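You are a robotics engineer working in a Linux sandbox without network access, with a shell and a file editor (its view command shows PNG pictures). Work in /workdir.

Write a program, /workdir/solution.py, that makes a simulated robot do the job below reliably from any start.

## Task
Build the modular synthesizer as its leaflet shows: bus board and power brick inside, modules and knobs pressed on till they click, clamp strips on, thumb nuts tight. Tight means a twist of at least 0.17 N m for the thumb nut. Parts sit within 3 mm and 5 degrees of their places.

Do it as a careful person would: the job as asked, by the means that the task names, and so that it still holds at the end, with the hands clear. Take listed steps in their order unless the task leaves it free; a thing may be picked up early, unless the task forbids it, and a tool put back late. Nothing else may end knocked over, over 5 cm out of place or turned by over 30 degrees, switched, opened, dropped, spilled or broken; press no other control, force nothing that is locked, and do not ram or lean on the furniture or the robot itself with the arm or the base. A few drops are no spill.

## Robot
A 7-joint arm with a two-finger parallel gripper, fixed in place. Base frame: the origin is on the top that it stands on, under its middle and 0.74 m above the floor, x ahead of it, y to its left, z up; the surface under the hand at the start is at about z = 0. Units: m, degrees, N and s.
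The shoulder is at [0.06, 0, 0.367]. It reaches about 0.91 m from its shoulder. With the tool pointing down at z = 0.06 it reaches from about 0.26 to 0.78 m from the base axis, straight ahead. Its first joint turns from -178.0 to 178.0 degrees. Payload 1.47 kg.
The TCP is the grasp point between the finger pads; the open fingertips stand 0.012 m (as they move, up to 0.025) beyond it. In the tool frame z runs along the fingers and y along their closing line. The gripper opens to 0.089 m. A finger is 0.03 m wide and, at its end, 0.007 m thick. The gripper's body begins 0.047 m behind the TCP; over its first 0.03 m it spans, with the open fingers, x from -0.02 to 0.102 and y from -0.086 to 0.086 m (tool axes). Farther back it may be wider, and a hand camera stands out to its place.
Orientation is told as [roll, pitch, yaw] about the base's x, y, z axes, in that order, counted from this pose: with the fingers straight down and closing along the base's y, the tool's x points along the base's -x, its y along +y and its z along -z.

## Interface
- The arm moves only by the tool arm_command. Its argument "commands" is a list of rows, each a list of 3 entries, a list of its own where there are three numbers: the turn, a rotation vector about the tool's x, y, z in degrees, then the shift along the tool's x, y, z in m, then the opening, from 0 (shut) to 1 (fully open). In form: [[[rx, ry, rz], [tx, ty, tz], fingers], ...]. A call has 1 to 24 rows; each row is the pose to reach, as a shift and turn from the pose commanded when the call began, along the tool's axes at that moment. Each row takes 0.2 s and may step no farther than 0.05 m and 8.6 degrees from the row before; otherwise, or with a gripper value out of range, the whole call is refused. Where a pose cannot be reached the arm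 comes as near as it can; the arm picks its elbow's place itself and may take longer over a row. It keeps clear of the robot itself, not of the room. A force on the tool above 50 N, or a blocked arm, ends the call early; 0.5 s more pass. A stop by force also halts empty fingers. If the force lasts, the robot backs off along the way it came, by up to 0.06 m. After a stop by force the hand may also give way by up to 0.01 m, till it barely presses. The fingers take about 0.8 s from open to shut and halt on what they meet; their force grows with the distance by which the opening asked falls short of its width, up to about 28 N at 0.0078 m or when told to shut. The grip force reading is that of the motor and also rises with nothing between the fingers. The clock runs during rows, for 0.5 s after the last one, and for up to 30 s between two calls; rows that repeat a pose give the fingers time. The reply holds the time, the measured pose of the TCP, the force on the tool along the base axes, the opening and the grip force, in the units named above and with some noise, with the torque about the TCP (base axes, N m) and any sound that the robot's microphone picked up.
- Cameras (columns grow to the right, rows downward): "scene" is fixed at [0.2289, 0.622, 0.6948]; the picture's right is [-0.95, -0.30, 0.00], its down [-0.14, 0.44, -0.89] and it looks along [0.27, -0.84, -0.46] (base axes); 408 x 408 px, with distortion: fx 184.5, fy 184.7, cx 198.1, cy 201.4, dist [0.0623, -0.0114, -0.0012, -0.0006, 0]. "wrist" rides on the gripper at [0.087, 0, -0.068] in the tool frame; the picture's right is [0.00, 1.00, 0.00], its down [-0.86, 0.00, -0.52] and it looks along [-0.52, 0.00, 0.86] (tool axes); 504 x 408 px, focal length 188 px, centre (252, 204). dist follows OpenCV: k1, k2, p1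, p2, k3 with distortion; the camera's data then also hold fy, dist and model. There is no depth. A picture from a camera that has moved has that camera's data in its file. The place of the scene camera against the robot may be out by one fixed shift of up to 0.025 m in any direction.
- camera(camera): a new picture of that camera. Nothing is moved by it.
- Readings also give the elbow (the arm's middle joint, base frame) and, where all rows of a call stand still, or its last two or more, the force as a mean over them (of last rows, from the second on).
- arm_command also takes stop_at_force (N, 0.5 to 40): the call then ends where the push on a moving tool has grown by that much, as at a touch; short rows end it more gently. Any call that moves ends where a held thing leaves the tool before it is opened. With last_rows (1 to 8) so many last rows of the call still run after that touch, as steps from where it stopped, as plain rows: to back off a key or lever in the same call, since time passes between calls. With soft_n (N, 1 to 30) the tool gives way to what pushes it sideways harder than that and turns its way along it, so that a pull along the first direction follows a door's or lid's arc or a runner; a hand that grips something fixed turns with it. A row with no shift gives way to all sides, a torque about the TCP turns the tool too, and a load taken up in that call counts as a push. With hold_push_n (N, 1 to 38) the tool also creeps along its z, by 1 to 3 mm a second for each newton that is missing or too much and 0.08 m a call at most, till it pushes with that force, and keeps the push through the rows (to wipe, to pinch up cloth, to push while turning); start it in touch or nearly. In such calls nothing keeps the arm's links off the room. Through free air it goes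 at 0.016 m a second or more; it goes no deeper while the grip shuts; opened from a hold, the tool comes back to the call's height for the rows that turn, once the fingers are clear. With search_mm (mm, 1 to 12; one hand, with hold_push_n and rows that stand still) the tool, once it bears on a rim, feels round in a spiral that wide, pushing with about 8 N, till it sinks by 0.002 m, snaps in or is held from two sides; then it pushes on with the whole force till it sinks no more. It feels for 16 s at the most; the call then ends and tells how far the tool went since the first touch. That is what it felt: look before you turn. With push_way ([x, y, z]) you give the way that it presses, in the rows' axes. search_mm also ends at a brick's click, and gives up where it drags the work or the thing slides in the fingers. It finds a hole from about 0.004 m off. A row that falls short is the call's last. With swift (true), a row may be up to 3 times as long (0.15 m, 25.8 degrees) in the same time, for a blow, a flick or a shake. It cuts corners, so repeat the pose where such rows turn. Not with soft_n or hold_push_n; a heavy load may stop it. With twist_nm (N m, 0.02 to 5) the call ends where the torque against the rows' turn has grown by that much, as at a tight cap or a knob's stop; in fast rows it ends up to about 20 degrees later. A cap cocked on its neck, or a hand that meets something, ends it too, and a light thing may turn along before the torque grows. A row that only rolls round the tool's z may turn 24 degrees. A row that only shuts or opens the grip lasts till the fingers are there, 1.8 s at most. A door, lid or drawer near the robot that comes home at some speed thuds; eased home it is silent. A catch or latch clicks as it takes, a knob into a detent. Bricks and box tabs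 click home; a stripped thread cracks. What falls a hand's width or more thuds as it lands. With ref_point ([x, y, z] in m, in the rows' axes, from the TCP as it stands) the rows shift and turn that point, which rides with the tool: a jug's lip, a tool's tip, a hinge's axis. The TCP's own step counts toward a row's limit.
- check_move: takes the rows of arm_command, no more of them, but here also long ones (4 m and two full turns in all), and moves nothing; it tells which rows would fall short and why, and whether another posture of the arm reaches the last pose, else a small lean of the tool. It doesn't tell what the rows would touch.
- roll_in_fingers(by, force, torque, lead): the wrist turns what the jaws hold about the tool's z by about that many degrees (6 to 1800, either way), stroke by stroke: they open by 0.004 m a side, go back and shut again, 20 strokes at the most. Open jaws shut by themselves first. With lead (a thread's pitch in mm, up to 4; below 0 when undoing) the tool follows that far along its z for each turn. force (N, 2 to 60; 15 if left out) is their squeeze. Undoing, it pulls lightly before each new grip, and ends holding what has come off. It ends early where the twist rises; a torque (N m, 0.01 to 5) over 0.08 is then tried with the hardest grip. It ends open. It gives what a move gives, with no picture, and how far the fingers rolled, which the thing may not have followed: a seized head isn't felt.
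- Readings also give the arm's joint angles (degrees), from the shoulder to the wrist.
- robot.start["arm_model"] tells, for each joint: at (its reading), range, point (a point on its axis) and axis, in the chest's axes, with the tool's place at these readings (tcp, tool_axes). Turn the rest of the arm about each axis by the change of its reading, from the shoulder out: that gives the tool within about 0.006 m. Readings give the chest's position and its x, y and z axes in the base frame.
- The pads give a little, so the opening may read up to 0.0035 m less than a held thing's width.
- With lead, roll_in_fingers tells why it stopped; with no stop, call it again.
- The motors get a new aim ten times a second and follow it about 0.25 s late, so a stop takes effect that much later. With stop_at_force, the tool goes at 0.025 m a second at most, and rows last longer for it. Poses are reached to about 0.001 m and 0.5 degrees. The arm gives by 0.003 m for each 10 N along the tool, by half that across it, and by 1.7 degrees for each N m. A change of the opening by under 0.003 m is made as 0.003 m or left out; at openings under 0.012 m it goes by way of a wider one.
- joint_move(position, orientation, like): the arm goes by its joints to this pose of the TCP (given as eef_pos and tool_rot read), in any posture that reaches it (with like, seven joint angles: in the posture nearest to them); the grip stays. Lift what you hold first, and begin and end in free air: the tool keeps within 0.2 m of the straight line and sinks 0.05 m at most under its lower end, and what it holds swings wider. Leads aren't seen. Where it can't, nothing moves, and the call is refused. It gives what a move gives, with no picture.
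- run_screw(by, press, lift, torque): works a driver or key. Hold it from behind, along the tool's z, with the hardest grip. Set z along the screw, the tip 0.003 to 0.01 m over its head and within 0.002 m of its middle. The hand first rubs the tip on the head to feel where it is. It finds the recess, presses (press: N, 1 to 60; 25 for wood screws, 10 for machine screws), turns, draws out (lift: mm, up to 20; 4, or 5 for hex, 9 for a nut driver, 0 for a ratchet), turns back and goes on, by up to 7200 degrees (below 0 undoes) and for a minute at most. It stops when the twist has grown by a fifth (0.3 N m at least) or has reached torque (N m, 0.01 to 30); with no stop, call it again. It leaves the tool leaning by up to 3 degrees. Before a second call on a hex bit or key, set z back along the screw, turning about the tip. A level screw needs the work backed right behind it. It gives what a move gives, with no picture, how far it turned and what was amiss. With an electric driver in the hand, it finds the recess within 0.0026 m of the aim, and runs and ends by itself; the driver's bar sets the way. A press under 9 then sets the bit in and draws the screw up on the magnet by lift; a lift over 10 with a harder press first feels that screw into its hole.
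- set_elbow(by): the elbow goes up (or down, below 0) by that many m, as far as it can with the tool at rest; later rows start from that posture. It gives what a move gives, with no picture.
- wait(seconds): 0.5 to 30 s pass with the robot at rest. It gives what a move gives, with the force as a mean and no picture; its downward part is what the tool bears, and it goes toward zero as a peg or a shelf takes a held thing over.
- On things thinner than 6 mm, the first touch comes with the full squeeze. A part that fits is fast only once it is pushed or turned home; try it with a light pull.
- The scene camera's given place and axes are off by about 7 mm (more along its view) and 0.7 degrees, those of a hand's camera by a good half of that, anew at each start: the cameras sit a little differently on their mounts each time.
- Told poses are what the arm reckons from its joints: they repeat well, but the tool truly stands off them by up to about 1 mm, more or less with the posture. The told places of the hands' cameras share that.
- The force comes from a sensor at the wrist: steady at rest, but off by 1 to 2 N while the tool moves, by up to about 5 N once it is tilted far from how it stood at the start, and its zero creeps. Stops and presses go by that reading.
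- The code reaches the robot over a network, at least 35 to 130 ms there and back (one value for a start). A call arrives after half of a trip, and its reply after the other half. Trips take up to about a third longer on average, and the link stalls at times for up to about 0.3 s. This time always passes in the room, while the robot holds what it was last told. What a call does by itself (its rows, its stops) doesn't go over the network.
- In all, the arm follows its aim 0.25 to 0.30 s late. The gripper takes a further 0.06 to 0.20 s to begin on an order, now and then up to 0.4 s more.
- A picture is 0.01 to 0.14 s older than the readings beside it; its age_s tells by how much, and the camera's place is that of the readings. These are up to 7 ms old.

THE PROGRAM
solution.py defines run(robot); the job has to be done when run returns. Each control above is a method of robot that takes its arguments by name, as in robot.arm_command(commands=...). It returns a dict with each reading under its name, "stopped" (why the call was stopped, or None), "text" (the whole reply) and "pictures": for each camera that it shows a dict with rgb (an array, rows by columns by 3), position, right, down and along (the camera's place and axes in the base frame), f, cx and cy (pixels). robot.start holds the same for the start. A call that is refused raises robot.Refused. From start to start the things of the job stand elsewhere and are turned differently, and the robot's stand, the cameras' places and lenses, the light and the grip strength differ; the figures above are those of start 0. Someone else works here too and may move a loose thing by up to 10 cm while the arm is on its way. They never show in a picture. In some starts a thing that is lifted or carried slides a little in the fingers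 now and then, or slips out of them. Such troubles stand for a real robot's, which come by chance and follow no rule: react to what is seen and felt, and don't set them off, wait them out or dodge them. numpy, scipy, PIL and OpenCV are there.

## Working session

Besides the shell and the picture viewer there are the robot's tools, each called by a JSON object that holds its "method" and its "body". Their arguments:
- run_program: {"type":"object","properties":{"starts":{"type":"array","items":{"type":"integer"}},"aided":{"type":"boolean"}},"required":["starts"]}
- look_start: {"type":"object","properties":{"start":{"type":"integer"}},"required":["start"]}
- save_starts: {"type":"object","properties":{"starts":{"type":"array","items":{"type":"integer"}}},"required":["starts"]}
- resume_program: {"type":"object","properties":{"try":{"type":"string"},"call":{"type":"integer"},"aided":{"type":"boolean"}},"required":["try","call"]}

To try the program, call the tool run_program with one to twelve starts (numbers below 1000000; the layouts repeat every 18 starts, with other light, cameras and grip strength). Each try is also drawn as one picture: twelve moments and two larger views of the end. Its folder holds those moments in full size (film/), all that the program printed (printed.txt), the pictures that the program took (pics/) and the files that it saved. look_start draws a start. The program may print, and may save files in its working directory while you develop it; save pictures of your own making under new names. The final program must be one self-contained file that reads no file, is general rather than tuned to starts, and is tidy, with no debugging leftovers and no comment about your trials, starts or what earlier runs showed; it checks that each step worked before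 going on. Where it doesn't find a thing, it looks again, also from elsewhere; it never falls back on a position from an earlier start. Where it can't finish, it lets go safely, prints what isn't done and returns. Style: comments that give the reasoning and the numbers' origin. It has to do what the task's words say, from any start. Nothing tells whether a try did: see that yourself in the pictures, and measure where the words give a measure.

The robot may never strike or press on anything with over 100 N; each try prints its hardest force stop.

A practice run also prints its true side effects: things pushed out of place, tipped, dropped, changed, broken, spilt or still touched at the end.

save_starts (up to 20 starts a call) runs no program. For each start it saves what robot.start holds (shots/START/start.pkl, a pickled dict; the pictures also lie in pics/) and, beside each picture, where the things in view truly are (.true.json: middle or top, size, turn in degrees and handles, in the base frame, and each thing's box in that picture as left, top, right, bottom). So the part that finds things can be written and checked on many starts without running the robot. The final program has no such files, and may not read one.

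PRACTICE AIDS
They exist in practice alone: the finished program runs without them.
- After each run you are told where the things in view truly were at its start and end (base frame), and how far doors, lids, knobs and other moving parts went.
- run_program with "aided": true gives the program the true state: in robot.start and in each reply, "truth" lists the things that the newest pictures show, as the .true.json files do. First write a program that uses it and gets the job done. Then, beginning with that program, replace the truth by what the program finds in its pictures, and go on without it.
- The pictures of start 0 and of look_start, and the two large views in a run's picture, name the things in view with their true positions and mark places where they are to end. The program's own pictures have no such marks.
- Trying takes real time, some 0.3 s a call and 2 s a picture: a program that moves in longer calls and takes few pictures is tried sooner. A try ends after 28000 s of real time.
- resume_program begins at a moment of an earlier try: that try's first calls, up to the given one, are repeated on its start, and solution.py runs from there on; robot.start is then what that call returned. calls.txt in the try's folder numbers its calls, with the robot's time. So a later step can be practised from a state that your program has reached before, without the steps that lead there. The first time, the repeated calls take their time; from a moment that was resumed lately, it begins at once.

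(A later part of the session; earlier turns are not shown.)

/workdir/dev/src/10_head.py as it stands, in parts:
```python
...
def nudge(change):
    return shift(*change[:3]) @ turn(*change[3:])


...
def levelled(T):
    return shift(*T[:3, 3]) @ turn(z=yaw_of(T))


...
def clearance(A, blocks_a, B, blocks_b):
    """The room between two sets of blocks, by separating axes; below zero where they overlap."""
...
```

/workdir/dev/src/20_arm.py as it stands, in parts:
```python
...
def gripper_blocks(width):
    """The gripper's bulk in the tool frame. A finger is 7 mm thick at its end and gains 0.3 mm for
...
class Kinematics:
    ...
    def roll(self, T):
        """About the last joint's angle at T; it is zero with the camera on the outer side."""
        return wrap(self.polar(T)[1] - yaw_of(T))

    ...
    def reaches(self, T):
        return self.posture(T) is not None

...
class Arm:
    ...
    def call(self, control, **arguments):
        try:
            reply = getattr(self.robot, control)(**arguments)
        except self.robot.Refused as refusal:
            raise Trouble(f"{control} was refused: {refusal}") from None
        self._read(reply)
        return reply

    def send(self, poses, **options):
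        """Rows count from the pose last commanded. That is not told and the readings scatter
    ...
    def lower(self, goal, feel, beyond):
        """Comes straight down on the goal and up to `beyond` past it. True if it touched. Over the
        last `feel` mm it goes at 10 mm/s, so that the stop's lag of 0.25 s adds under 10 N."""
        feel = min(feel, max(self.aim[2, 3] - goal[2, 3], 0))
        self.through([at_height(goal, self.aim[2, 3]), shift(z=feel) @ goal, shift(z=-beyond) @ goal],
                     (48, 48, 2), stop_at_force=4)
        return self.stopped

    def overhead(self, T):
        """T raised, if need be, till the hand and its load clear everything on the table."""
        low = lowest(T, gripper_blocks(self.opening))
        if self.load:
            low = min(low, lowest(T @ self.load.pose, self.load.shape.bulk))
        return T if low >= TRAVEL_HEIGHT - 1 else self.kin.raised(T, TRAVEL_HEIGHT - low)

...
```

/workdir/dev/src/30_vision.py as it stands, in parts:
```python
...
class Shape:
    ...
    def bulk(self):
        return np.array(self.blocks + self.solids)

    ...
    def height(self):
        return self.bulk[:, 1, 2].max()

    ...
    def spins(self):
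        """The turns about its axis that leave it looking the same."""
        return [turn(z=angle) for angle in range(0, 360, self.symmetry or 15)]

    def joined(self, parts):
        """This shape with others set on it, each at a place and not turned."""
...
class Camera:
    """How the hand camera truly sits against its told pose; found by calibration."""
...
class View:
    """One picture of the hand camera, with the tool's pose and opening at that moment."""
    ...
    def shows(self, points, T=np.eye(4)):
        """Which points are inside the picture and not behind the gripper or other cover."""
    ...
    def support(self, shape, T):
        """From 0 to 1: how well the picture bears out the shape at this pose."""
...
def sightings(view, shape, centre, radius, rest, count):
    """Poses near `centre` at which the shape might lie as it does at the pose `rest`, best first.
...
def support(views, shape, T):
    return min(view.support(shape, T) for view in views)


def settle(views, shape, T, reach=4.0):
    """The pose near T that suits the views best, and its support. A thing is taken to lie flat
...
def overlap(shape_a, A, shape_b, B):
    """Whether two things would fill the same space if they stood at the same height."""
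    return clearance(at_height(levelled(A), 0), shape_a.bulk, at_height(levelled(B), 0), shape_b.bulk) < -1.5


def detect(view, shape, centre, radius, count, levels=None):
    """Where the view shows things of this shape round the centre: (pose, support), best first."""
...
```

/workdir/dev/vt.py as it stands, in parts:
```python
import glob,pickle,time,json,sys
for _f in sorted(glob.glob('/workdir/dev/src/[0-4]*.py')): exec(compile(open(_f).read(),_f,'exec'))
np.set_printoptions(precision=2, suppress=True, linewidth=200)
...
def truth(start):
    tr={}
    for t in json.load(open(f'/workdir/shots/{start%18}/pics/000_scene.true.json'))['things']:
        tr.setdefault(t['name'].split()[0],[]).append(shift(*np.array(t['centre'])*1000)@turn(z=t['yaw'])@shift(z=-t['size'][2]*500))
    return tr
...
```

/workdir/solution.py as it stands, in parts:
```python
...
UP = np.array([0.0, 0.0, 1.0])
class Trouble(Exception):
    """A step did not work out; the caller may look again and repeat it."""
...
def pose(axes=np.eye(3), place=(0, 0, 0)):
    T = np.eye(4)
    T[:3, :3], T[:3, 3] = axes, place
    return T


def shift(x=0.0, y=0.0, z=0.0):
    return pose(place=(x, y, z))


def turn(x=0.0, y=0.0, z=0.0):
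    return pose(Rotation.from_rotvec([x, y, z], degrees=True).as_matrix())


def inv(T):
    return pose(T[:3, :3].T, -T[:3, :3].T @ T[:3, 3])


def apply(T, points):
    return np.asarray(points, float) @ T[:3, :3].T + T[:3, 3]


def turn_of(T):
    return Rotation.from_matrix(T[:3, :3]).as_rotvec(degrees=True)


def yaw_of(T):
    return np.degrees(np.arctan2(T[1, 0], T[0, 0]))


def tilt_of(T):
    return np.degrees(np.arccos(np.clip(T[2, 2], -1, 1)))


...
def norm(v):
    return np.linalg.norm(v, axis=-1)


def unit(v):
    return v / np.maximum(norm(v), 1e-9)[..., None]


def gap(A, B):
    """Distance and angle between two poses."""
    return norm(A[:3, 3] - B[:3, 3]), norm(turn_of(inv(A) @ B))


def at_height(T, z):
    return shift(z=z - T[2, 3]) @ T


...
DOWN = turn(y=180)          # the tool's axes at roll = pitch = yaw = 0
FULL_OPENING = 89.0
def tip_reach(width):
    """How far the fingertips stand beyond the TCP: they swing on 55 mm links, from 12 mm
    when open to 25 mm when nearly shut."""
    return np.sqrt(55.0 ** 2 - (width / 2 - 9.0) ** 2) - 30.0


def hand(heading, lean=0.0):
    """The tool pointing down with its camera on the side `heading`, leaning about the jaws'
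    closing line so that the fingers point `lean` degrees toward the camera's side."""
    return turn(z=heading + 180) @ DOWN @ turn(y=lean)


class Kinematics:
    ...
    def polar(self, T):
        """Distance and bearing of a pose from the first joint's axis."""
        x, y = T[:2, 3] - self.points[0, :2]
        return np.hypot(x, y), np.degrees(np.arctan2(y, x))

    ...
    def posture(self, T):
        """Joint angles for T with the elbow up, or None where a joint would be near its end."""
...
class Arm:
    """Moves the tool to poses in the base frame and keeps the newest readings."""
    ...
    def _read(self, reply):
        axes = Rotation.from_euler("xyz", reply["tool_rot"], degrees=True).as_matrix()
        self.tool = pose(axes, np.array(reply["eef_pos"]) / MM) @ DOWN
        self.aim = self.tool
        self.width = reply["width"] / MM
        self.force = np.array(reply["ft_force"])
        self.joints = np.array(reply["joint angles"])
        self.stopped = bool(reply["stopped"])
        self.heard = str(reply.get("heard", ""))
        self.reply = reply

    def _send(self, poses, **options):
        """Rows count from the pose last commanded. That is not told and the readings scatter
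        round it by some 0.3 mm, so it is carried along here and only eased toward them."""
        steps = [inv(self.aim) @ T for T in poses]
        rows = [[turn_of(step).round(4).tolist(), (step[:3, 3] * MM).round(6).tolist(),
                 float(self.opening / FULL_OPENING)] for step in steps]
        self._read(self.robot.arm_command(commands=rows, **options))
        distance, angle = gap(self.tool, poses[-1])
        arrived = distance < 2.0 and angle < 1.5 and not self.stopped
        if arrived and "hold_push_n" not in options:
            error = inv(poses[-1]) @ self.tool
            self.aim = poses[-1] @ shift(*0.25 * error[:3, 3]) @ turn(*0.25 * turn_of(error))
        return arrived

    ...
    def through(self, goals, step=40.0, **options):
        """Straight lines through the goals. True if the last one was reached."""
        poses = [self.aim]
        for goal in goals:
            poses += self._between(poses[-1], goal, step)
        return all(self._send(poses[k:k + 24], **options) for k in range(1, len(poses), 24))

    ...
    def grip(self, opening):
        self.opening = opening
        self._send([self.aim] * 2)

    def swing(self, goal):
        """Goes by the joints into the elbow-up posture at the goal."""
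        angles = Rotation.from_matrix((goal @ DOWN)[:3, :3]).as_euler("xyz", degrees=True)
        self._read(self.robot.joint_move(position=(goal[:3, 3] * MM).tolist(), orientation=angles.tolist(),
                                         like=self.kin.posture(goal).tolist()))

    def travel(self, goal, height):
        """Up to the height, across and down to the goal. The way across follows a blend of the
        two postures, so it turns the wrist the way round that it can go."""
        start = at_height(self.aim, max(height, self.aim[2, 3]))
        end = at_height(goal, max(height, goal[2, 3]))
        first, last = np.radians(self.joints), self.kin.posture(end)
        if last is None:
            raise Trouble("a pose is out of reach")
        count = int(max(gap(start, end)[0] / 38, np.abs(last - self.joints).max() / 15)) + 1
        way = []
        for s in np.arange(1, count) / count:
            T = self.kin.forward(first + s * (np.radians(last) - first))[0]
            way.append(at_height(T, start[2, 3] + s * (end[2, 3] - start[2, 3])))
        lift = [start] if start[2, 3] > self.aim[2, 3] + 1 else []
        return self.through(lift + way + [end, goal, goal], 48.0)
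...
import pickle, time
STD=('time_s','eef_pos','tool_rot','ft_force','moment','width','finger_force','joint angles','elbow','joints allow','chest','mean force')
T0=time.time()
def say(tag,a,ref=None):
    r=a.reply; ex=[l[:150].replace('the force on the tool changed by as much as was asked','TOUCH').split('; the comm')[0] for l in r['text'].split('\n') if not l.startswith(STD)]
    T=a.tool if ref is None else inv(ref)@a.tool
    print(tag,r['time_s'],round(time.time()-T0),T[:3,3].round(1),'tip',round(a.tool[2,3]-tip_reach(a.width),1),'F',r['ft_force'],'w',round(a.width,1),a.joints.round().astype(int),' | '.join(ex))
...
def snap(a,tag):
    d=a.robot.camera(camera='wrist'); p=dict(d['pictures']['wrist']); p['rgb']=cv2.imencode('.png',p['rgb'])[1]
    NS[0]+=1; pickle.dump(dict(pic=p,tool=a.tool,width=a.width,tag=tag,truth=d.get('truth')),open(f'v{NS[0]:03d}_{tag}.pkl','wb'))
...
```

```bash
cd /workdir; df -h . | tail -1; cat > dev/src/45_scene.py <<'E'


# ----------------------------------------------------------------------------------------------
# What is where, and the looking that keeps this up to date
# ----------------------------------------------------------------------------------------------

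# Where loose things are looked for, in the case's frame: beside it and before it, then all round.
SURVEY = ((-290, -50), (0, -220), (290, -50), (-250, 150), (0, 150), (250, 150), (250, -220), (-250, -220), (0, 0))
SURE = 0.72     # a support that chance likenesses seldom reach


class Thing:
    """A shape at a pose, with the view that last showed it there and that view's support."""

    def __init__(self, shape, place, view=None, score=1.0):
        self.shape, self.pose, self.view, self.score = shape, place, view, score

    @property
    def centre(self):
        return apply(self.pose, self.shape.top * UP)


class Scene:
    def __init__(self, arm):
        self.arm = arm
        self.camera = Camera()
        self.mount = None       # the camera in the tool frame
        self.case = None
        self.built = []         # the seats that are filled
        self.loose = []
        self.trays = {}
        self.overviews = []

    def seat_pose(self, seat, proud=0.0):
        return self.case.pose @ shift(*seat.place) @ shift(z=proud)

    def set_built(self, seats):
        self.built = seats
        self.case.shape = CASE.joined([(seat.shape, np.array(seat.place, float)) for seat in seats])

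    def room(self, T, blocks, without=None):
        """The room between blocks at the pose T and everything known."""
        near = [thing for thing in self.loose + [self.case, *self.trays.values()] if thing is not without
                and norm((thing.pose - T)[:2, 3]) < 1.5 * thing.shape.radius + 200]
        return min([clearance(T, blocks, np.eye(4), FIXTURES)]
                   + [clearance(T, blocks, thing.pose, thing.shape.bulk) for thing in near])

    def snap(self):
        arm = self.arm
        view = View(arm.robot.camera(camera="wrist")["pictures"]["wrist"], self.camera, arm.tool, arm.width)
        self.mount = inv(arm.tool) @ view.pose
        return view

    def look(self, target, distance, along=None, unlike=None):
        """Takes a picture of the target from this distance, if possible with the direction
        `along` across the picture, which is its wider way, and from another side than `unlike`."""
        arm, options = self.arm, []
        bearing = arm.kin.polar(shift(*target))[1]
        for offset, lean in product(range(-165, 166, 15), (0, 15, 30, 45, -15, -30)):
            T = hand(bearing + offset, lean)
            # 18 degrees above the camera's axis the target is well clear of the fingers.
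            sight = (T @ self.mount)[:3, :3] @ unit(np.array([0, -0.33, 1]))
            T[:3, 3] = target - distance * sight - (T @ self.mount)[:3, 3]
            cost = abs(lean - 5) / 15 + abs(offset) / 100 + abs(arm.kin.roll(T) - arm.joints[6]) / 200
            if along is not None:
                cost += 2 * abs(np.cos(np.radians(bearing + offset - along)))
            if unlike:
                cost += 20 * max(0, 0.35 - norm(sight - unit(target - unlike.pose[:3, 3])))
            options.append((cost, T))
        for _, T in sorted(options, key=lambda option: option[0]):
            if self.room(T, gripper_blocks(arm.opening)) > 25 and arm.kin.reaches(T):
                arm.travel(T)
                return self.snap()
        raise Trouble("no place to look from")

    # -- the case

    def find_case(self):
        """Pans over the bench from 330 mm up, which is above the standing leaflets."""
        for bearing in (-40, -5, -75, 30, 65):
            self.arm.swing(turn(z=bearing) @ shift(400, 0, 330) @ hand(0, 20))
            for T, score in detect(self.snap(), CASE, apply(turn(z=bearing), (450, 0, 0)), 280, 3)[:1]:
                if score > 0.65:
                    self.case = Thing(CASE, at_height(levelled(T), 0))
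                    return
        raise Trouble("the case is not to be seen")

    def calibrate(self):
        """The camera sits up to 10 mm off its told place. With the wrist turned five ways over
        the case, only the right correction lets all pictures show the case at one place."""
        arm, case = self.arm, self.case.pose
        bearing = arm.kin.polar(case)[1]
        corners = np.array(list(product((-100, 100), (-70, 70), (50,))))
        views, seen = [], []
        for out, z, offset, lean in ((0, 170, -110, 0), (-40, 140, -20, 20), (50, 120, 0, 0), (0, 170, 70, 0),
                                     (0, 120, 150, 0)):
            arm.travel(shift(*case[:2, 3], z) @ turn(z=bearing) @ shift(out) @ hand(offset, lean))
            view = self.snap()
            for T in sightings(view, CASE, case[:3, 3], 40, np.eye(4), 1):
                T = min((T, T @ turn(z=180)), key=lambda way: gap(way, case)[1])
                T = fit([view], CASE, T, (10, 10, 10, 1, 1, 3), 5)
                views.append(view)
                seen.append(apply(inv(view.pose) @ T, corners))
        if len(views) < 4:
            raise Trouble("the case is not where it was")

        def misses(x):
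            told = [apply(inv(view.told @ nudge(x[6:])) @ case @ nudge(x[:6]), corners) for view in views]
            return np.r_[np.ravel(told) - np.ravel(seen), 10 * x[2:5]]      # the case stands on the table

        x = least_squares(misses, np.zeros(12), loss="soft_l1").x
        self.camera.error = nudge(x[6:])
        case = settle(views, CASE, case @ nudge(x[:6]))[0]
        for reach in (4, 2):
            case = fit(views, CASE, at_height(levelled(case), 0), (9, 9, 0.05, 0.05, 0.05, 3), reach, camera=self.camera)
        if support(views, CASE, case) < 0.65:
            raise Trouble("the pictures of the case do not agree")
        self.case.pose = case

    def track_case(self, view):
        """Measures the case in this view, so that it shares the arm's small errors at this posture.
        If it has been moved it is found again, and False is returned."""
        case = self.case
        T = fit([view], case.shape, at_height(levelled(case.pose), 0), (5, 5, 1.5, 0.2, 0.2, 2), 4)
        if view.support(case.shape, T) > 0.6:
            case.pose = T
            return True
        for distance in (300, 380):
            view = self.look(case.centre, distance, yaw_of(case.pose))
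            for T, _ in detect(view, case.shape, case.centre, distance - 150, 3)[:1]:
                case.pose = at_height(levelled(T), 0)
                return False
        raise Trouble("the case is not to be seen")

    # -- the loose things

    def note(self, view, shape, centre, radius, levels=None):
        """Adds the things of this shape that the view shows. Of two in one place the likelier stays."""
        for T, score in detect(view, shape, centre, radius, 9 if not shape.symmetry else 3, levels):
            built = any(seat.shape is shape and overlap(shape, T, shape, self.seat_pose(seat)) for seat in self.built)
            sunk = clearance(shift(z=10) @ T, shape.bulk, self.case.pose, self.case.shape.bulk) < -3
            rivals = [thing for thing in self.loose if overlap(shape, T, thing.shape, thing.pose)]
            if not built and not sunk and all(score + 0.1 * (rival.shape is shape) > rival.score for rival in rivals):
                self.loose = [thing for thing in self.loose if thing not in rivals] + [Thing(shape, T, view, score)]

    def survey(self, shapes):
        """Looks over the bench till there is a sure sighting for every seat of these shapes."""
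        def missing(shape):
            sure = [thing for thing in self.loose if thing.shape is shape and thing.score > SURE]
            return sum(seat.shape is shape and seat not in self.built for seat in SEATS) > len(sure)

        for x, y in SURVEY:
            wanted = [shape for shape in shapes if missing(shape)]
            if not wanted:
                break
            centre = apply(self.case.pose, (x, y, 10))
            view = self.look(centre, 300, yaw_of(self.case.pose) + (90 if abs(x) > 280 else 0))
            self.overviews.append(view)
            for shape in wanted:
                self.note(view, shape, centre, 180, None if x or y else (9.0, 50.0))
            for shape in TRAYS:
                for T, score in detect(view, shape, centre, 100, 1):
                    if score > (self.trays[shape].score if shape in self.trays else 0.8):
                        self.trays[shape] = Thing(shape, at_height(levelled(T), 0), view, score)
        # Weak sightings are kept only where nothing better was found.
        self.loose = [thing for thing in self.loose if thing.score > SURE or missing(thing.shape)]

    def confirm(self, thing, view):
        """Whether this view and the one before show the thing at one place, which then is its pose."""
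        if thing.view is None:
            return False
        # One picture tells the direction of a small thing far better than its distance.
        ray = thing.view.pose[:3, 3] - thing.centre
        best, most = None, 0.0
        for rise in (0, 8, -8, 16, -16, 26):
            T, score = settle([thing.view, view], thing.shape, shift(*rise * ray / ray[2]) @ thing.pose, 5)
            if score > most:
                best, most = T, score
            if most > SURE:
                break
        if most > SEEN:
            thing.pose, thing.view, thing.score = best, view, most
        return most > SEEN

    def locate(self, shape, near):
        """A loose thing of this shape that two pictures have just shown, the nearest of the likely."""
        surveys = 0
        for _ in range(12):
            known = [thing for thing in self.loose if thing.shape is shape]
            if not known:
                if surveys == 2:
                    break
                surveys += 1
                self.survey([shape])
                continue
            thing = min(known, key=lambda thing: (thing.score < SURE, norm(thing.centre - near)))
            along = yaw_of(thing.pose) + 90 * (np.abs(shape.bulk[..., 1]).max() == shape.radius)
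            fresh = thing.view and norm(thing.view.pose[:3, 3] - thing.centre) < 250
            view = self.look(thing.centre, max(150, 1.4 * shape.radius), along if shape.radius > 30 else None,
                             thing.view if fresh else None)
            if self.confirm(thing, view):
                return thing
            self.loose.remove(thing)
            self.note(view, shape, thing.centre, 140)
        raise Trouble(f"no {shape.name} is to be found")

    def sits(self, seat, view, proud=0.0):
        """Whether the view shows the part in its seat, well within the task's 3 mm and 5 degrees."""
        place = self.seat_pose(seat, proud)
        T = fit([view], seat.shape, place, (3, 3, 0.7, 0.5, 0.5, 3 if seat.shape.symmetry else 0.01), 3)
        distance, angle = gap(T, place)
        return view.support(seat.shape, T) > SEEN and distance < 2.5 and angle < 3

    def is_free(self, T, shape):
        """Whether nothing known lies near a thing at T, and a survey picture shows a bare top there."""
        margin = np.array([[-20, -20, 7], [20, 20, 0]])
        if self.room(T, np.array([shape.bulk.min((0, 1)), shape.bulk.max((0, 1))])[None] + margin) < 1:
            return False
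        for view in reversed(self.overviews):
            image, seen, _ = view.plan(T, shape.bulk[:, 1, :2].max(0) + 15, 3.0)
            if seen.all():
                fine, coarse = (cv2.GaussianBlur(image, (0, 0), sigma) for sigma in (1, 3))
                return (norm(fine - coarse) / (norm(coarse) + 25)).max() < 0.08
        return False
E
cat > dev/src/50_job.py <<'E'


# ----------------------------------------------------------------------------------------------
# The job
# ----------------------------------------------------------------------------------------------

STANDOFF = shift(z=-32)     # back along the tool from a grasp: the fingers are above any handle
LEANS = (0, 10, -10, 18, -18, 25, -25, 32, -32, 39, -39, 46, -46)
RELEASE = 5.0               # how much wider than a part the jaws open to let it go
THREAD_PITCH = 1.0          # of the M6 studs
TWIST = 0.24                # N m; the task asks for 0.17 at least
TRIES = 7

# A hold taken with a lean: the tool's pose in the part's frame, and the openings before and after.
Grasp = namedtuple("Grasp", "tool opening width")


def grasp_of(hold, lean, play):
    """A leaning finger leads with one corner: that stays at the hold's depth, and it moves toward
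    the middle of the handle as the lean grows."""
    slant = np.radians(lean)
    ahead = turn(z=hold.heading)[:3, 0] * np.cos(slant) * lean / 50
    tips = hold.spot + FINGER_HALF_WIDTH * (abs(np.sin(slant)) * UP + ahead)
    tool = shift(*tips) @ hand(hold.heading, lean) @ shift(z=-tip_reach(hold.width))
    return Grasp(tool, hold.width + play, hold.width)


class Builder:
    def __init__(self, robot):
        self.arm = Arm(robot)
        self.scene = Scene(self.arm)
        self.grasp = None       # the grasp on the arm's load

    # -- planning

    def best_of(self, places, tool, opening, least):
        """Of the places for a part, the one where the hand at `tool` on it has the most room and
        the easiest wrist; None if it has less room than `least` or no reach at each of them."""
        arm, options = self.arm, []
        for place in places:
            T = place @ tool
            room = self.scene.room(T, gripper_blocks(opening), self.aside)
            if room > least and T[2, 2] < -np.cos(np.radians(52)):
                options.append((abs(arm.kin.roll(T)) / 45 - min(room, 5), place))
        for _, place in sorted(options, key=lambda option: option[0]):
            if arm.kin.reaches(place @ tool) and arm.kin.reaches(place @ tool @ STANDOFF):
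                return place
        return None

    def plans(self, thing, seat):
        """Ways to move the thing, best first: its pose as taken, the grasp, and the turn with
        which it goes into the seat. That is None where it has to be set down and taken anew."""
        shape, target = thing.shape, self.scene.seat_pose(seat)
        self.aside = thing
        makeshifts = []
        for (least, play), lean, hold in product(((1.5, 10), (0.3, 6)), LEANS, shape.holds):
            grasp = grasp_of(hold, lean, play)
            if shape.symmetry and clearance(grasp.tool, gripper_blocks(grasp.opening), np.eye(4), shape.bulk) < 0:
                continue
            origin = self.best_of([thing.pose @ spin for spin in shape.spins()], grasp.tool, grasp.opening, least)
            if origin is not None:
                place = self.best_of([target @ spin for spin in shape.spins()], grasp.tool, hold.width + RELEASE, least)
                if place is None:
                    makeshifts.append((origin, grasp, None))
                else:
                    yield origin, grasp, inv(target) @ place
        yield from makeshifts

    # -- taking and carrying

    def take(self, thing, origin, grasp):
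        arm, scene = self.arm, self.scene
        thing.pose = origin
        arm.opening = grasp.opening
        arm.travel(origin @ grasp.tool @ STANDOFF)
        if not scene.confirm(thing, scene.snap()) or gap(thing.pose, origin)[0] > 8 or gap(thing.pose, origin)[1] > 12:
            raise Trouble(f"the {thing.shape.name} is not where it was")
        goal = thing.pose @ grasp.tool
        arm.through([goal @ STANDOFF, goal @ shift(z=-18), goal, goal], (48, 48, 3, 3), stop_at_force=4)
        if gap(arm.tool, goal)[0] > 2.5:
            arm.through([arm.aim @ STANDOFF])
            raise Trouble(f"the fingers did not get down to the {thing.shape.name}")
        if arm.stopped:     # closing lengthens the fingers by up to 2 mm
            arm.through([arm.aim @ shift(z=-2)])
        arm.grip(0)
        if abs(arm.width - grasp.width) > 2.5:
            arm.grip(grasp.opening)
            arm.through([arm.aim @ STANDOFF])
            raise Trouble(f"the jaws did not close on the {thing.shape.name}")
        # The jaws centre and square the part; how it stands between them is what was seen.
        held = inv(grasp.tool)
        seen = inv(arm.tool) @ thing.pose @ grasp.tool
        scene.loose.remove(thing)
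        self.grasp, arm.load = grasp, Thing(thing.shape, shift(seen[0, 3], 0, seen[2, 3]) @ held)

    def check_load(self):
        arm = self.arm
        if arm.width < self.grasp.width - 3:
            shape, below = arm.load.shape, at_height(levelled(arm.tool @ arm.load.pose), 0)
            arm.load = None
            self.scene.loose.append(Thing(shape, below))
            raise Trouble(f"the {shape.name} slipped out of the fingers")

    def measure_load(self, view):
        """Finds how the load now stands in the fingers: it can slide and swing between the pads."""
        arm, load = self.arm, self.arm.load
        T = arm.tool @ load.pose
        pivot = inv(load.pose) @ shift(z=tip_reach(arm.width) - 5)
        kept = fit([view], load.shape, T, (0.4, 0.2, 0.4, 0.2, 0.5, 0.3), 2, pivot)
        moved = fit([view], load.shape, T, (5, 0.3, 5, 0.3, 8, 0.5), 6, pivot)
        T = moved if view.support(load.shape, moved) > view.support(load.shape, kept) + 0.05 else kept
        load.pose = inv(arm.tool) @ T
        view.cover.append((T, load.shape.bulk))

    def carry(self, destination):
        """Carries the load over the pose that `destination` gives, measuring both anew there."""
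        arm, scene = self.arm, self.scene
        for _ in range(6):
            arrived = arm.travel(arm.overhead(destination() @ inv(arm.load.pose)))
            if not arrived:
                arm.send([arm.aim] * 4)
            self.check_load()
            view = scene.snap()
            self.measure_load(view)
            if arrived and scene.track_case(view):
                goal = destination() @ inv(arm.load.pose)
                if gap(at_height(goal, arm.tool[2, 3]), arm.tool)[1] < 3:
                    return goal
        raise Trouble(f"the {arm.load.shape.name} could not be brought to its place")

    def let_go(self):
        """Opens and backs off. Gives the thing as it was left."""
        arm = self.arm
        thing = Thing(arm.load.shape, arm.tool @ arm.load.pose)
        arm.grip(self.grasp.width + RELEASE)
        arm.load = None
        self.scene.loose.append(thing)
        arm.through([arm.aim @ STANDOFF] * 2)
        return thing

    def put(self, seat, spin):
        """Sets the load into the seat. It is in if it comes to rest at the seat's height."""
        arm, scene = self.arm, self.scene
        for attempt in range(3):
            goal = self.carry(lambda: scene.seat_pose(seat, seat.proud) @ spin)
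            touched = arm.lower(goal, 26, 6)
            if touched and attempt and arm.tool[2, 3] > goal[2, 3] + 2:
                arm.send([arm.aim] * 4, hold_push_n=8, search_mm=4, push_way=(-UP @ arm.aim[:3, :3]).tolist())
            self.check_load()
            if touched and arm.tool[2, 3] < goal[2, 3] + 2:
                return self.let_go()
        raise Trouble(f"the {seat.shape.name} does not go into its seat")

    def park(self):
        """Sets the load down on a bare spot behind the case, where an upright hand can take it."""
        arm, scene, load = self.arm, self.scene, self.arm.load
        if not any(norm(view.pose[:2, 3] - apply(scene.case.pose, (0, 150, 0))[:2]) < 120 for view in scene.overviews):
            scene.overviews.append(scene.look(apply(scene.case.pose, (0, 170, 0)), 300, yaw_of(scene.case.pose)))
        self.aside = None
        for x, y in sorted(product(range(-200, 201, 40), range(140, 241, 25)), key=lambda spot: abs(spot[0]) + spot[1]):
            places = [at_height(scene.case.pose @ shift(x, y) @ turn(z=yaw), 0) for yaw in range(0, 360, 90)]
            place = self.best_of([T for T in places if scene.is_free(T, load.shape)], inv(load.pose), arm.width + RELEASE, 0)
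            if place is not None and 280 < arm.kin.polar(place)[0] < 650:
                arm.lower(self.carry(lambda: place), 15, 4)
                self.check_load()
                return self.let_go()
        raise Trouble("there is no free spot")

    # -- taking a part home

    def upright_over(self, place, tool, opening):
        self.aside = None
        place = self.best_of([levelled(place) @ turn(z=yaw) for yaw in range(0, 360, 15)], tool, opening, -np.inf)
        if place is None:
            raise Trouble("a pose is out of reach")
        return place @ tool

    def press(self, seat):
        """Pushes on the part's top with shut fingertips, harder and harder till it clicks; held by
        its sides it would slip first."""
        arm, scene = self.arm, self.scene
        top = scene.seat_pose(seat, seat.proud + seat.shape.height)
        goal = self.upright_over(top, shift(z=tip_reach(0)) @ hand(0), 0)
        if gap(at_height(goal, arm.aim[2, 3]), arm.aim)[0] < 3 and tilt_of(arm.aim @ DOWN) < 1.5:
            goal = shift(*goal[:3, 3]) @ pose(levelled(arm.aim @ DOWN)[:3, :3]) @ DOWN
        else:
            arm.travel(shift(z=15) @ goal)
        arm.grip(0)
        clicks = arm.clicks
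        if not arm.lower(goal, 5, 4) or arm.tool[2, 3] > goal[2, 3] + 2.5:
            arm.through([shift(z=25) @ arm.aim])
            raise Trouble(f"the {seat.shape.name} does not stand at the height of its seat")
        for force in (15, 23, 30, 38):
            if arm.clicks == clicks:
                arm.send([arm.aim] * 7, hold_push_n=force)
        for _ in range(3):      # each mm adds 3.3 N, and push fits take up to 45 N
            if arm.clicks == clicks and not arm.stopped:
                arm.send([shift(z=-1) @ arm.aim] * 3)
        arm.through([shift(z=40) @ arm.aim])
        if arm.clicks == clicks:
            raise Trouble(f"the {seat.shape.name} did not click")

    def tighten(self, seat):
        """Takes the nut with an upright hand on the stud's axis and rolls it down the thread."""
        arm, scene = self.arm, self.scene
        grasp = grasp_of(NUT.holds[0], 0, 8)
        goal = self.upright_over(scene.seat_pose(seat, seat.proud), grasp.tool, grasp.opening)
        arm.opening = grasp.opening
        arm.travel(goal @ STANDOFF)
        on_case = inv(scene.case.pose) @ goal
        if not scene.track_case(scene.snap()):
            raise Trouble("the case has moved")
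        goal = scene.case.pose @ on_case
        if not arm.through([goal @ STANDOFF, goal, goal], stop_at_force=4):
            arm.through([arm.aim @ STANDOFF])
            raise Trouble("the fingers did not get down to the nut")
        tight = False
        for _ in range(4):
            reply = arm.call("roll_in_fingers", by=1080, torque=TWIST, lead=THREAD_PITCH)
            tight = reply["fingers rolled"] < 1000
            if tight:
                break
        arm.through([arm.aim @ STANDOFF] * 2)
        if not tight:
            raise Trouble("the nut does not come tight")

    # -- the whole

    def install(self, seat):
        """Fills one seat. After any trouble it starts over from what the camera shows."""
        arm, scene = self.arm, self.scene
        for attempt in range(TRIES):
            try:
                if arm.load:
                    self.park()
                thing = scene.locate(seat.shape, scene.seat_pose(seat)[:3, 3])
                plan = next(self.plans(thing, seat), None)
                if plan is None:
                    raise Trouble(f"there is no way to take the {seat.shape.name}")
                origin, grasp, spin = plan
                self.take(thing, origin, grasp)
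                if spin is None:
                    continue
                thing = self.put(seat, spin)
                view = scene.snap()
                if not (scene.track_case(view) and scene.sits(seat, view, seat.proud)):
                    raise Trouble(f"the {seat.shape.name} is not seen in its seat")
                scene.loose.remove(thing)
                if seat.finish:
                    getattr(self, seat.finish)(seat)
                scene.set_built(scene.built + [seat])
                return
            except Trouble as trouble:
                print(f"Once more: {trouble}.")
        raise Trouble(f"the {seat.shape.name} could not be fitted")

    def build(self):
        scene = self.scene
        scene.find_case()
        scene.calibrate()
        scene.survey(list(dict.fromkeys(seat.shape for seat in SEATS)))
        for step in STEPS:
            for seat in step:
                self.install(seat)


def run(robot):
    builder = Builder(robot)
    try:
        builder.build()
    except Trouble as trouble:
        print(f"Stopped: {trouble}.")
    arm = builder.arm
    arm.opening = FULL_OPENING
    arm.through([shift(z=100) @ arm.aim])
    left = [seat.shape.name for seat in SEATS if seat not in builder.scene.built]
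    print("Not fitted: " + ", ".join(left) if left else "The synthesizer is built.")
E
cat > dev/hooks.py <<'E'


# ---- development hooks (not part of the final program)
import pickle as _pk, time as _tm, functools as _ft, traceback as _tb, builtins as _bi, os as _os
np.set_printoptions(precision=2, suppress=True, linewidth=200)
_LOG=open('log.txt','a',buffering=1); _T0=_tm.time(); _S=dict(n=0,t=0,calls=0,scene=None)
def log(*a): _bi.print(f"{_S['t']:6.1f}",*a,file=_LOG)
def print(*a): log('!!',*a); _bi.print(*a)
_STD=('time_s','eef_pos','tool_rot','ft_force','moment','width','finger_force','joint angles','elbow','joints allow','chest','mean force')
def _p(T): return f"[{T[0,3]:.1f} {T[1,3]:.1f} {T[2,3]:.1f} y{yaw_of(T):.1f}"+(f" T{min(tilt_of(T),180-tilt_of(T)):.1f}" if 0.3<tilt_of(T)<179.7 else '')+"]"
def _c(T):
    sc=_S['scene']; return _p(inv(sc.case.pose)@T if sc and sc.case else T)
_call=Arm.call
def _call2(self,control,**k):
    r=_call(self,control,**k); _S['t']=r['time_s']; _S['calls']+=1
    ex=[l[:400 if control!='arm_command' else 160].replace('the force on the tool changed by as much as was asked','TOUCH').split('; the comm')[0] for l in r['text'].split('\n') if not l.startswith(_STD)]
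    log(f"   #{_S['calls']} {control[:4]}{len(k.get('commands',''))}",*[f'{a[:6]}={v}' for a,v in k.items() if a in('hold_push_n','search_mm')],_c(self.tool),'F',r['ft_force'],'w',round(self.width,1),self.joints.round().astype(int),' | '.join(ex)); return r
Arm.call=_call2
_snap=Scene.snap
def _snap2(self):
    _S['scene']=self; arm=self.arm; cam=arm.robot.camera; got={}
    class R:
        def camera(s,**k): got['r']=cam(**k); return got['r']
    real=arm.robot; arm.robot=R()
    try: v=_snap(self)
    finally: arm.robot=real
    _S['n']+=1; _S['calls']+=1; v.n=_S['n']; d=got['r']; p=dict(d['pictures']['wrist']); p['rgb']=cv2.imencode('.png',p['rgb'])[1]
    tag=_tb.extract_stack()[-2].name; tag=tag if tag!='look' else [f.name for f in _tb.extract_stack()[:-2] if f.name!='w'][-1]
    _pk.dump(dict(pic=p,tool=arm.tool,width=arm.width,tag=tag,truth=d.get('truth'),error=self.camera.error,case=self.case and self.case.pose,
        built=[SEATS.index(s) for s in self.built],loose=[(t.shape.name,t.pose) for t in self.loose],load=arm.load and (arm.load.shape.name,arm.load.pose)),open(f"v{v.n:03d}_{tag}.pkl",'wb'))
    log(f"   #{_S['calls']} v{v.n} {tag}"); return v
Scene.snap=_snap2
def _hook(cls,name,after):
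    f=getattr(cls,name)
    def w(self,*a,**k):
        pre=after(self,None,*a) if after.__name__=='both' else None
        r=f(self,*a,**k); after(self,(r,pre),*a); return r
    setattr(cls,name,w)
_hook(Scene,'calibrate',lambda s,r: log('calibrated',s.camera.error[:3,3],turn_of(s.camera.error),_p(s.case.pose)))
_hook(Scene,'survey',lambda s,r,*a: log('survey',*[f"{t.shape.name[:3]}{t.score:.2f}{_c(t.pose)}" for t in s.loose+list(s.trays.values())]))
_hook(Scene,'note',lambda s,r,v,shape,c,rad,*a: rad<180 and log('note',*[f"{t.shape.name[:3]}{t.score:.2f}{_c(t.pose)}" for t in s.loose if t.view is v]))
def both(s,r,t,v):
    if r is None: return t.pose,t.view
    log('confirm',t.shape.name,r[0],[round(float(x.support(t.shape,t.pose)),2) for x in (r[1][1],v) if x],_c(t.pose),'moved',np.round(gap(t.pose,r[1][0]),1))
_hook(Scene,'confirm',both)
def both(s,r,v):
    if r is None: return s.case.pose
    log('case',r[0],round(float(v.support(s.case.shape,s.case.pose)),2),_p(s.case.pose))
_hook(Scene,'track_case',both)
def _sits(s,r,seat,v,proud=0):
    P=s.seat_pose(seat,proud); T=fit([v],seat.shape,P,(3,3,.7,.5,.5,3 if seat.shape.symmetry else .01),3); log('sits',seat.shape.name,r[0],round(float(v.support(seat.shape,T)),2),_p(inv(P)@T))
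_hook(Scene,'sits',_sits)
def both(s,r,v):
    L=s.arm.load
    if r is None: return L.pose
    c=v.cover.pop(); D=L.pose@inv(r[1]); tip=np.array([0,0,20.]); log('load',L.shape.name,[round(float(v.support(L.shape,s.arm.tool@P)),2) for P in (r[1],L.pose)],apply(D,tip)-tip,turn_of(D)); v.cover.append(c)
_hook(Builder,'measure_load',both)
def both(s,r,goal,*a):
    if r: log('lowered',r[0],'off',s.tool[:3,3]-goal[:3,3])
_hook(Arm,'lower',both)
def both(s,r,t,origin,g):
    if r is None: log('take',t.shape.name,'tool on part',_p(g.tool),'open',g.opening,'tool',_p(origin@g.tool))
_hook(Builder,'take',both)
def both(s,r,seat):
    log('=== done' if r else '=== install',seat.shape.name,np.round(seat.place),'real',round(_tm.time()-_T0),'cpu',round(_tm.process_time()))
_hook(Builder,'install',both)
_run=run
def run(robot):
    try: _run(robot)
    except BaseException: log(_tb.format_exc()); raise
E
cat > dev/build.sh <<'E'
#!/bin/bash
# build.sh [dev|final] [extra file]
cd /workdir; cat dev/src/*.py > solution.py; [ "$1" != final ] && cat dev/hooks.py $2 >> solution.py; python3 -m py_compile solution.py && wc -l solution.py
E
chmod +x dev/build.sh; sed -i 's/\[0-4\]\*.py/[0-9]*.py/' dev/vt.py; dev/build.sh dev
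cat > /tmp/p.py <<'E'
exec(open('/workdir/dev/vt.py').read())
# offline planning on the true layouts
for s in (0,2,4,7,8,10,13,14):
    d=pickle.load(open(f'shots/{s}/start.pkl','rb')); B=Builder(type('R',(),dict(start=d))); sc=B.scene; tr=truth(s); C=tr['synthesizer'][0]; sc.case=Thing(CASE,C)
    key={'bus board':'bus','power brick':'power','clamp strip':'clamp'}
    for S in dict.fromkeys(x.shape for x in SEATS):
        if S.symmetry: sc.loose+=[Thing(S,T) for T in tr.get(key.get(S.name,S.name.split()[0]),[])]
    th=[t for t in json.load(open(f'/workdir/shots/{s}/pics/000_scene.true.json'))['things'] if 'bus' in t['name']][0]
    if th['tilt']>15:
        T=sc.loose[0].pose@shift(z=6.5); sc.loose[0].pose=max([T@turn(x=k*th['tilt'])@shift(z=-6.5) for k in(-1,1)],key=lambda X:-(inv(C)@X)[1,2])
    N=min(tr['thumb'],key=lambda T:norm((T-C)[:2,3])); N=shift(*N[:3,3])@turn(z=yaw_of(N))
    sc.loose+=[Thing(NUT,N@shift(50*k)) for k in range(4)]+[Thing(KNOB,N@shift(50*k,-55)) for k in range(3)]+[Thing(KNOB,N@shift(50*k,-110)) for k in range(4)]
    sc.trays={0:Thing(TRAYS[1],at_height(N@shift(75,-55),0)),1:Thing(TRAYS[0],at_height(tr['red'][0]@shift(-2,72),0))}
    o=[]; t0=time.time()
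    for seat in SEATS:
        L=[t for t in sc.loose if t.shape is seat.shape]
        if L:
            t=min(L,key=lambda t:norm(t.centre-sc.seat_pose(seat)[:3,3])); p=next(B.plans(t,seat),None); sc.loose.remove(t)
            if p is None: o.append(seat.shape.name[:3]+':NONE')
            else:
                o.append(f"{seat.shape.name[:3]}:{180-tilt_of(p[1].tool):.0f}/w{p[1].width}+{p[1].opening-p[1].width}/j{B.arm.kin.roll(p[0]@p[1].tool):.0f}"+(':PARK' if p[2] is None else f">{B.arm.kin.roll(sc.seat_pose(seat)@p[2]@p[1].tool):.0f}"))
        sc.set_built(sc.built+[seat])
    print(s,round(time.time()-t0),' '.join(o))
E
python3 /tmp/p.py
```

```text
/dev/vda        252G  1.5G   80G   2% /
1395 solution.py
0 3 bus:10/w10+10/j-51>-70 pow:0/w50+10/j55>-64 red:18/w20+10/j24>20 blu:10/w10+10/j-77>-69 yel:0/w10+10/j105>113 gre:25/w20+10/j12>26 whi:39/w20+10/j22>29 cla:0/w16+10/j27>16 cla:0/w16+10/j31>29 thu:0/w24+10/j37>13 thu:10/w24+10/j-30>-6 thu:10/w24+10/j101>23 thu:18/w24+10/j56>-21 kno:10/w20+10/j46>-67 kno:10/w20+10/j53>107 kno:0/w20+10/j-6>-72 kno:0/w20+10/j0>-63 kno:10/w20+10/j-26>-71 kno:0/w20+10/j-6>-69 kno:10/w20+10/j65>114
2 3 bus:0/w10+10/j-24>-65 pow:0/w50+10/j-56>-58 red:10/w10+10/j-59>-67 blu:0/w10+10/j110>116 yel:0/w10+10/j113>118 gre:10/w20+10/j18>31 whi:32/w20+10/j28>36 cla:0/w16+10/j42>19 cla:0/w16+10/j45>34 thu:10/w24+10/j31>16 thu:10/w24+10/j101>47 thu:18/w24+10/j-3>30 thu:25/w24+10/j59>-17 kno:10/w20+10/j54>-63 kno:10/w20+10/j61>110 kno:10/w20+10/j-26>-68 kno:0/w20+10/j-6>-58 kno:10/w20+10/j-29>-66 kno:0/w20+10/j4>-63 kno:10/w20+10/j75>120
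4 3 bus:0/w10+10/j-30>-69 pow:0/w50+10/j15>-62 red:0/w10+10/j118>110 blu:0/w10+10/j107>112 yel:0/w10+10/j-21>115 gre:10/w20+10/j15>27 whi:25/w20+10/j25>31 cla:0/w16+10/j44>15 cla:0/w16+10/j48>30 thu:10/w24+10/j-136>12 thu:18/w24+10/j-4>43 thu:25/w24+10/j-2>24 thu:25/w24+10/j62>25 kno:10/w20+10/j54>-66 kno:10/w20+10/j60>107 kno:10/w20+10/j-26>-72 kno:0/w20+10/j-6>-61 kno:10/w20+10/j-28>-70 kno:0/w20+10/j5>-68 kno:10/w20+10/j77>116
7 2 bus:0/w10+10/j-39>-69 pow:0/w50+10/j-63>-62 red:0/w10+10/j114>110 blu:0/w10+10/j103>112 yel:0/w10+10/j105>115 gre:10/w20+10/j12>27 whi:18/w20+10/j22>31 cla:0/w16+10/j41>15 cla:0/w16+10/j45>30 thu:10/w24+10/j-136>12 thu:18/w24+10/j-4>43 thu:25/w24+10/j-2>24 thu:25/w24+10/j62>25 kno:10/w20+10/j53>-66 kno:10/w20+10/j60>107 kno:10/w20+10/j-26>-72 kno:0/w20+10/j-6>-61 kno:10/w20+10/j-28>-70 kno:0/w20+10/j5>-68 kno:10/w20+10/j77>116
8 3 bus:0/w10+10/j-58>-71 pow:0/w50+10/j-64>-65 red:10/w20+10/j23>18 blu:0/w10+10/j103>110 yel:0/w10+10/j92>112 gre:18/w20+10/j12>24 whi:39/w20+10/j21>27 cla:0/w16+10/j32>14 cla:0/w16+10/j36>27 thu:10/w24+6/j-54>11 thu:18/w24+10/j-15>38 thu:18/w24+10/j-17>20 thu:39/w24+10/j-70>52 kno:10/w20+10/j53>-68 kno:10/w20+10/j46>105 kno:10/w20+10/j-20>-74 kno:0/w20+10/j1>-64 kno:10/w20+10/j7>-72 kno:0/w20+10/j-3>-71 kno:10/w20+10/j68>112
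10 3 bus:0/w10+10/j-34>-70 pow:25/w50+6/j109>-63 red:0/w10+10/j114>110 blu:0/w10+10/j103>112 yel:0/w10+10/j105>114 gre:10/w20+10/j12>27 whi:18/w20+10/j22>31 cla:0/w16+10/j40>15 cla:0/w16+10/j44>30 thu:10/w24+10/j-136>12 thu:18/w24+10/j-4>43 thu:25/w24+10/j-2>23 thu:25/w24+10/j62>24 kno:10/w20+10/j53>-66 kno:10/w20+10/j60>106 kno:10/w20+10/j-26>-73 kno:0/w20+10/j-6>-62 kno:10/w20+10/j-28>-71 kno:0/w20+10/j5>-68 kno:10/w20+10/j77>115
13 3 bus:10/w10+10/j-42>-70 pow:0/w50+10/j10>-64 red:18/w20+10/j24>20 blu:10/w10+10/j-77>-69 yel:0/w10+10/j105>113 gre:25/w20+10/j12>26 whi:39/w20+10/j22>29 cla:0/w16+10/j37>16 cla:0/w16+10/j40>29 thu:0/w24+10/j43>13 thu:10/w24+10/j-8>39 thu:10/w24+10/j109>23 thu:18/w24+10/j65>-21 kno:10/w20+10/j57>-67 kno:10/w20+10/j51>107 kno:0/w20+10/j-0>-72 kno:0/w20+10/j5>-63 kno:10/w20+10/j26>-71 kno:0/w20+10/j-1>-69 kno:10/w20+10/j70>114
14 3 bus:18/w10+10/j-38>-69 pow:0/w50+10/j77>-62 red:0/w10+10/j114>110 blu:0/w10+10/j103>112 yel:0/w10+10/j105>115 gre:10/w20+10/j12>27 whi:18/w20+10/j22>31 cla:0/w16+10/j35>15 cla:0/w16+10/j39>30 thu:10/w24+10/j-136>12 thu:18/w24+10/j-4>43 thu:25/w24+10/j-2>24 thu:25/w24+10/j62>25 kno:10/w20+10/j53>-66 kno:10/w20+10/j60>107 kno:10/w20+10/j-26>-72 kno:0/w20+10/j-6>-61 kno:10/w20+10/j-28>-70 kno:0/w20+10/j5>-68 kno:10/w20+10/j77>116
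```

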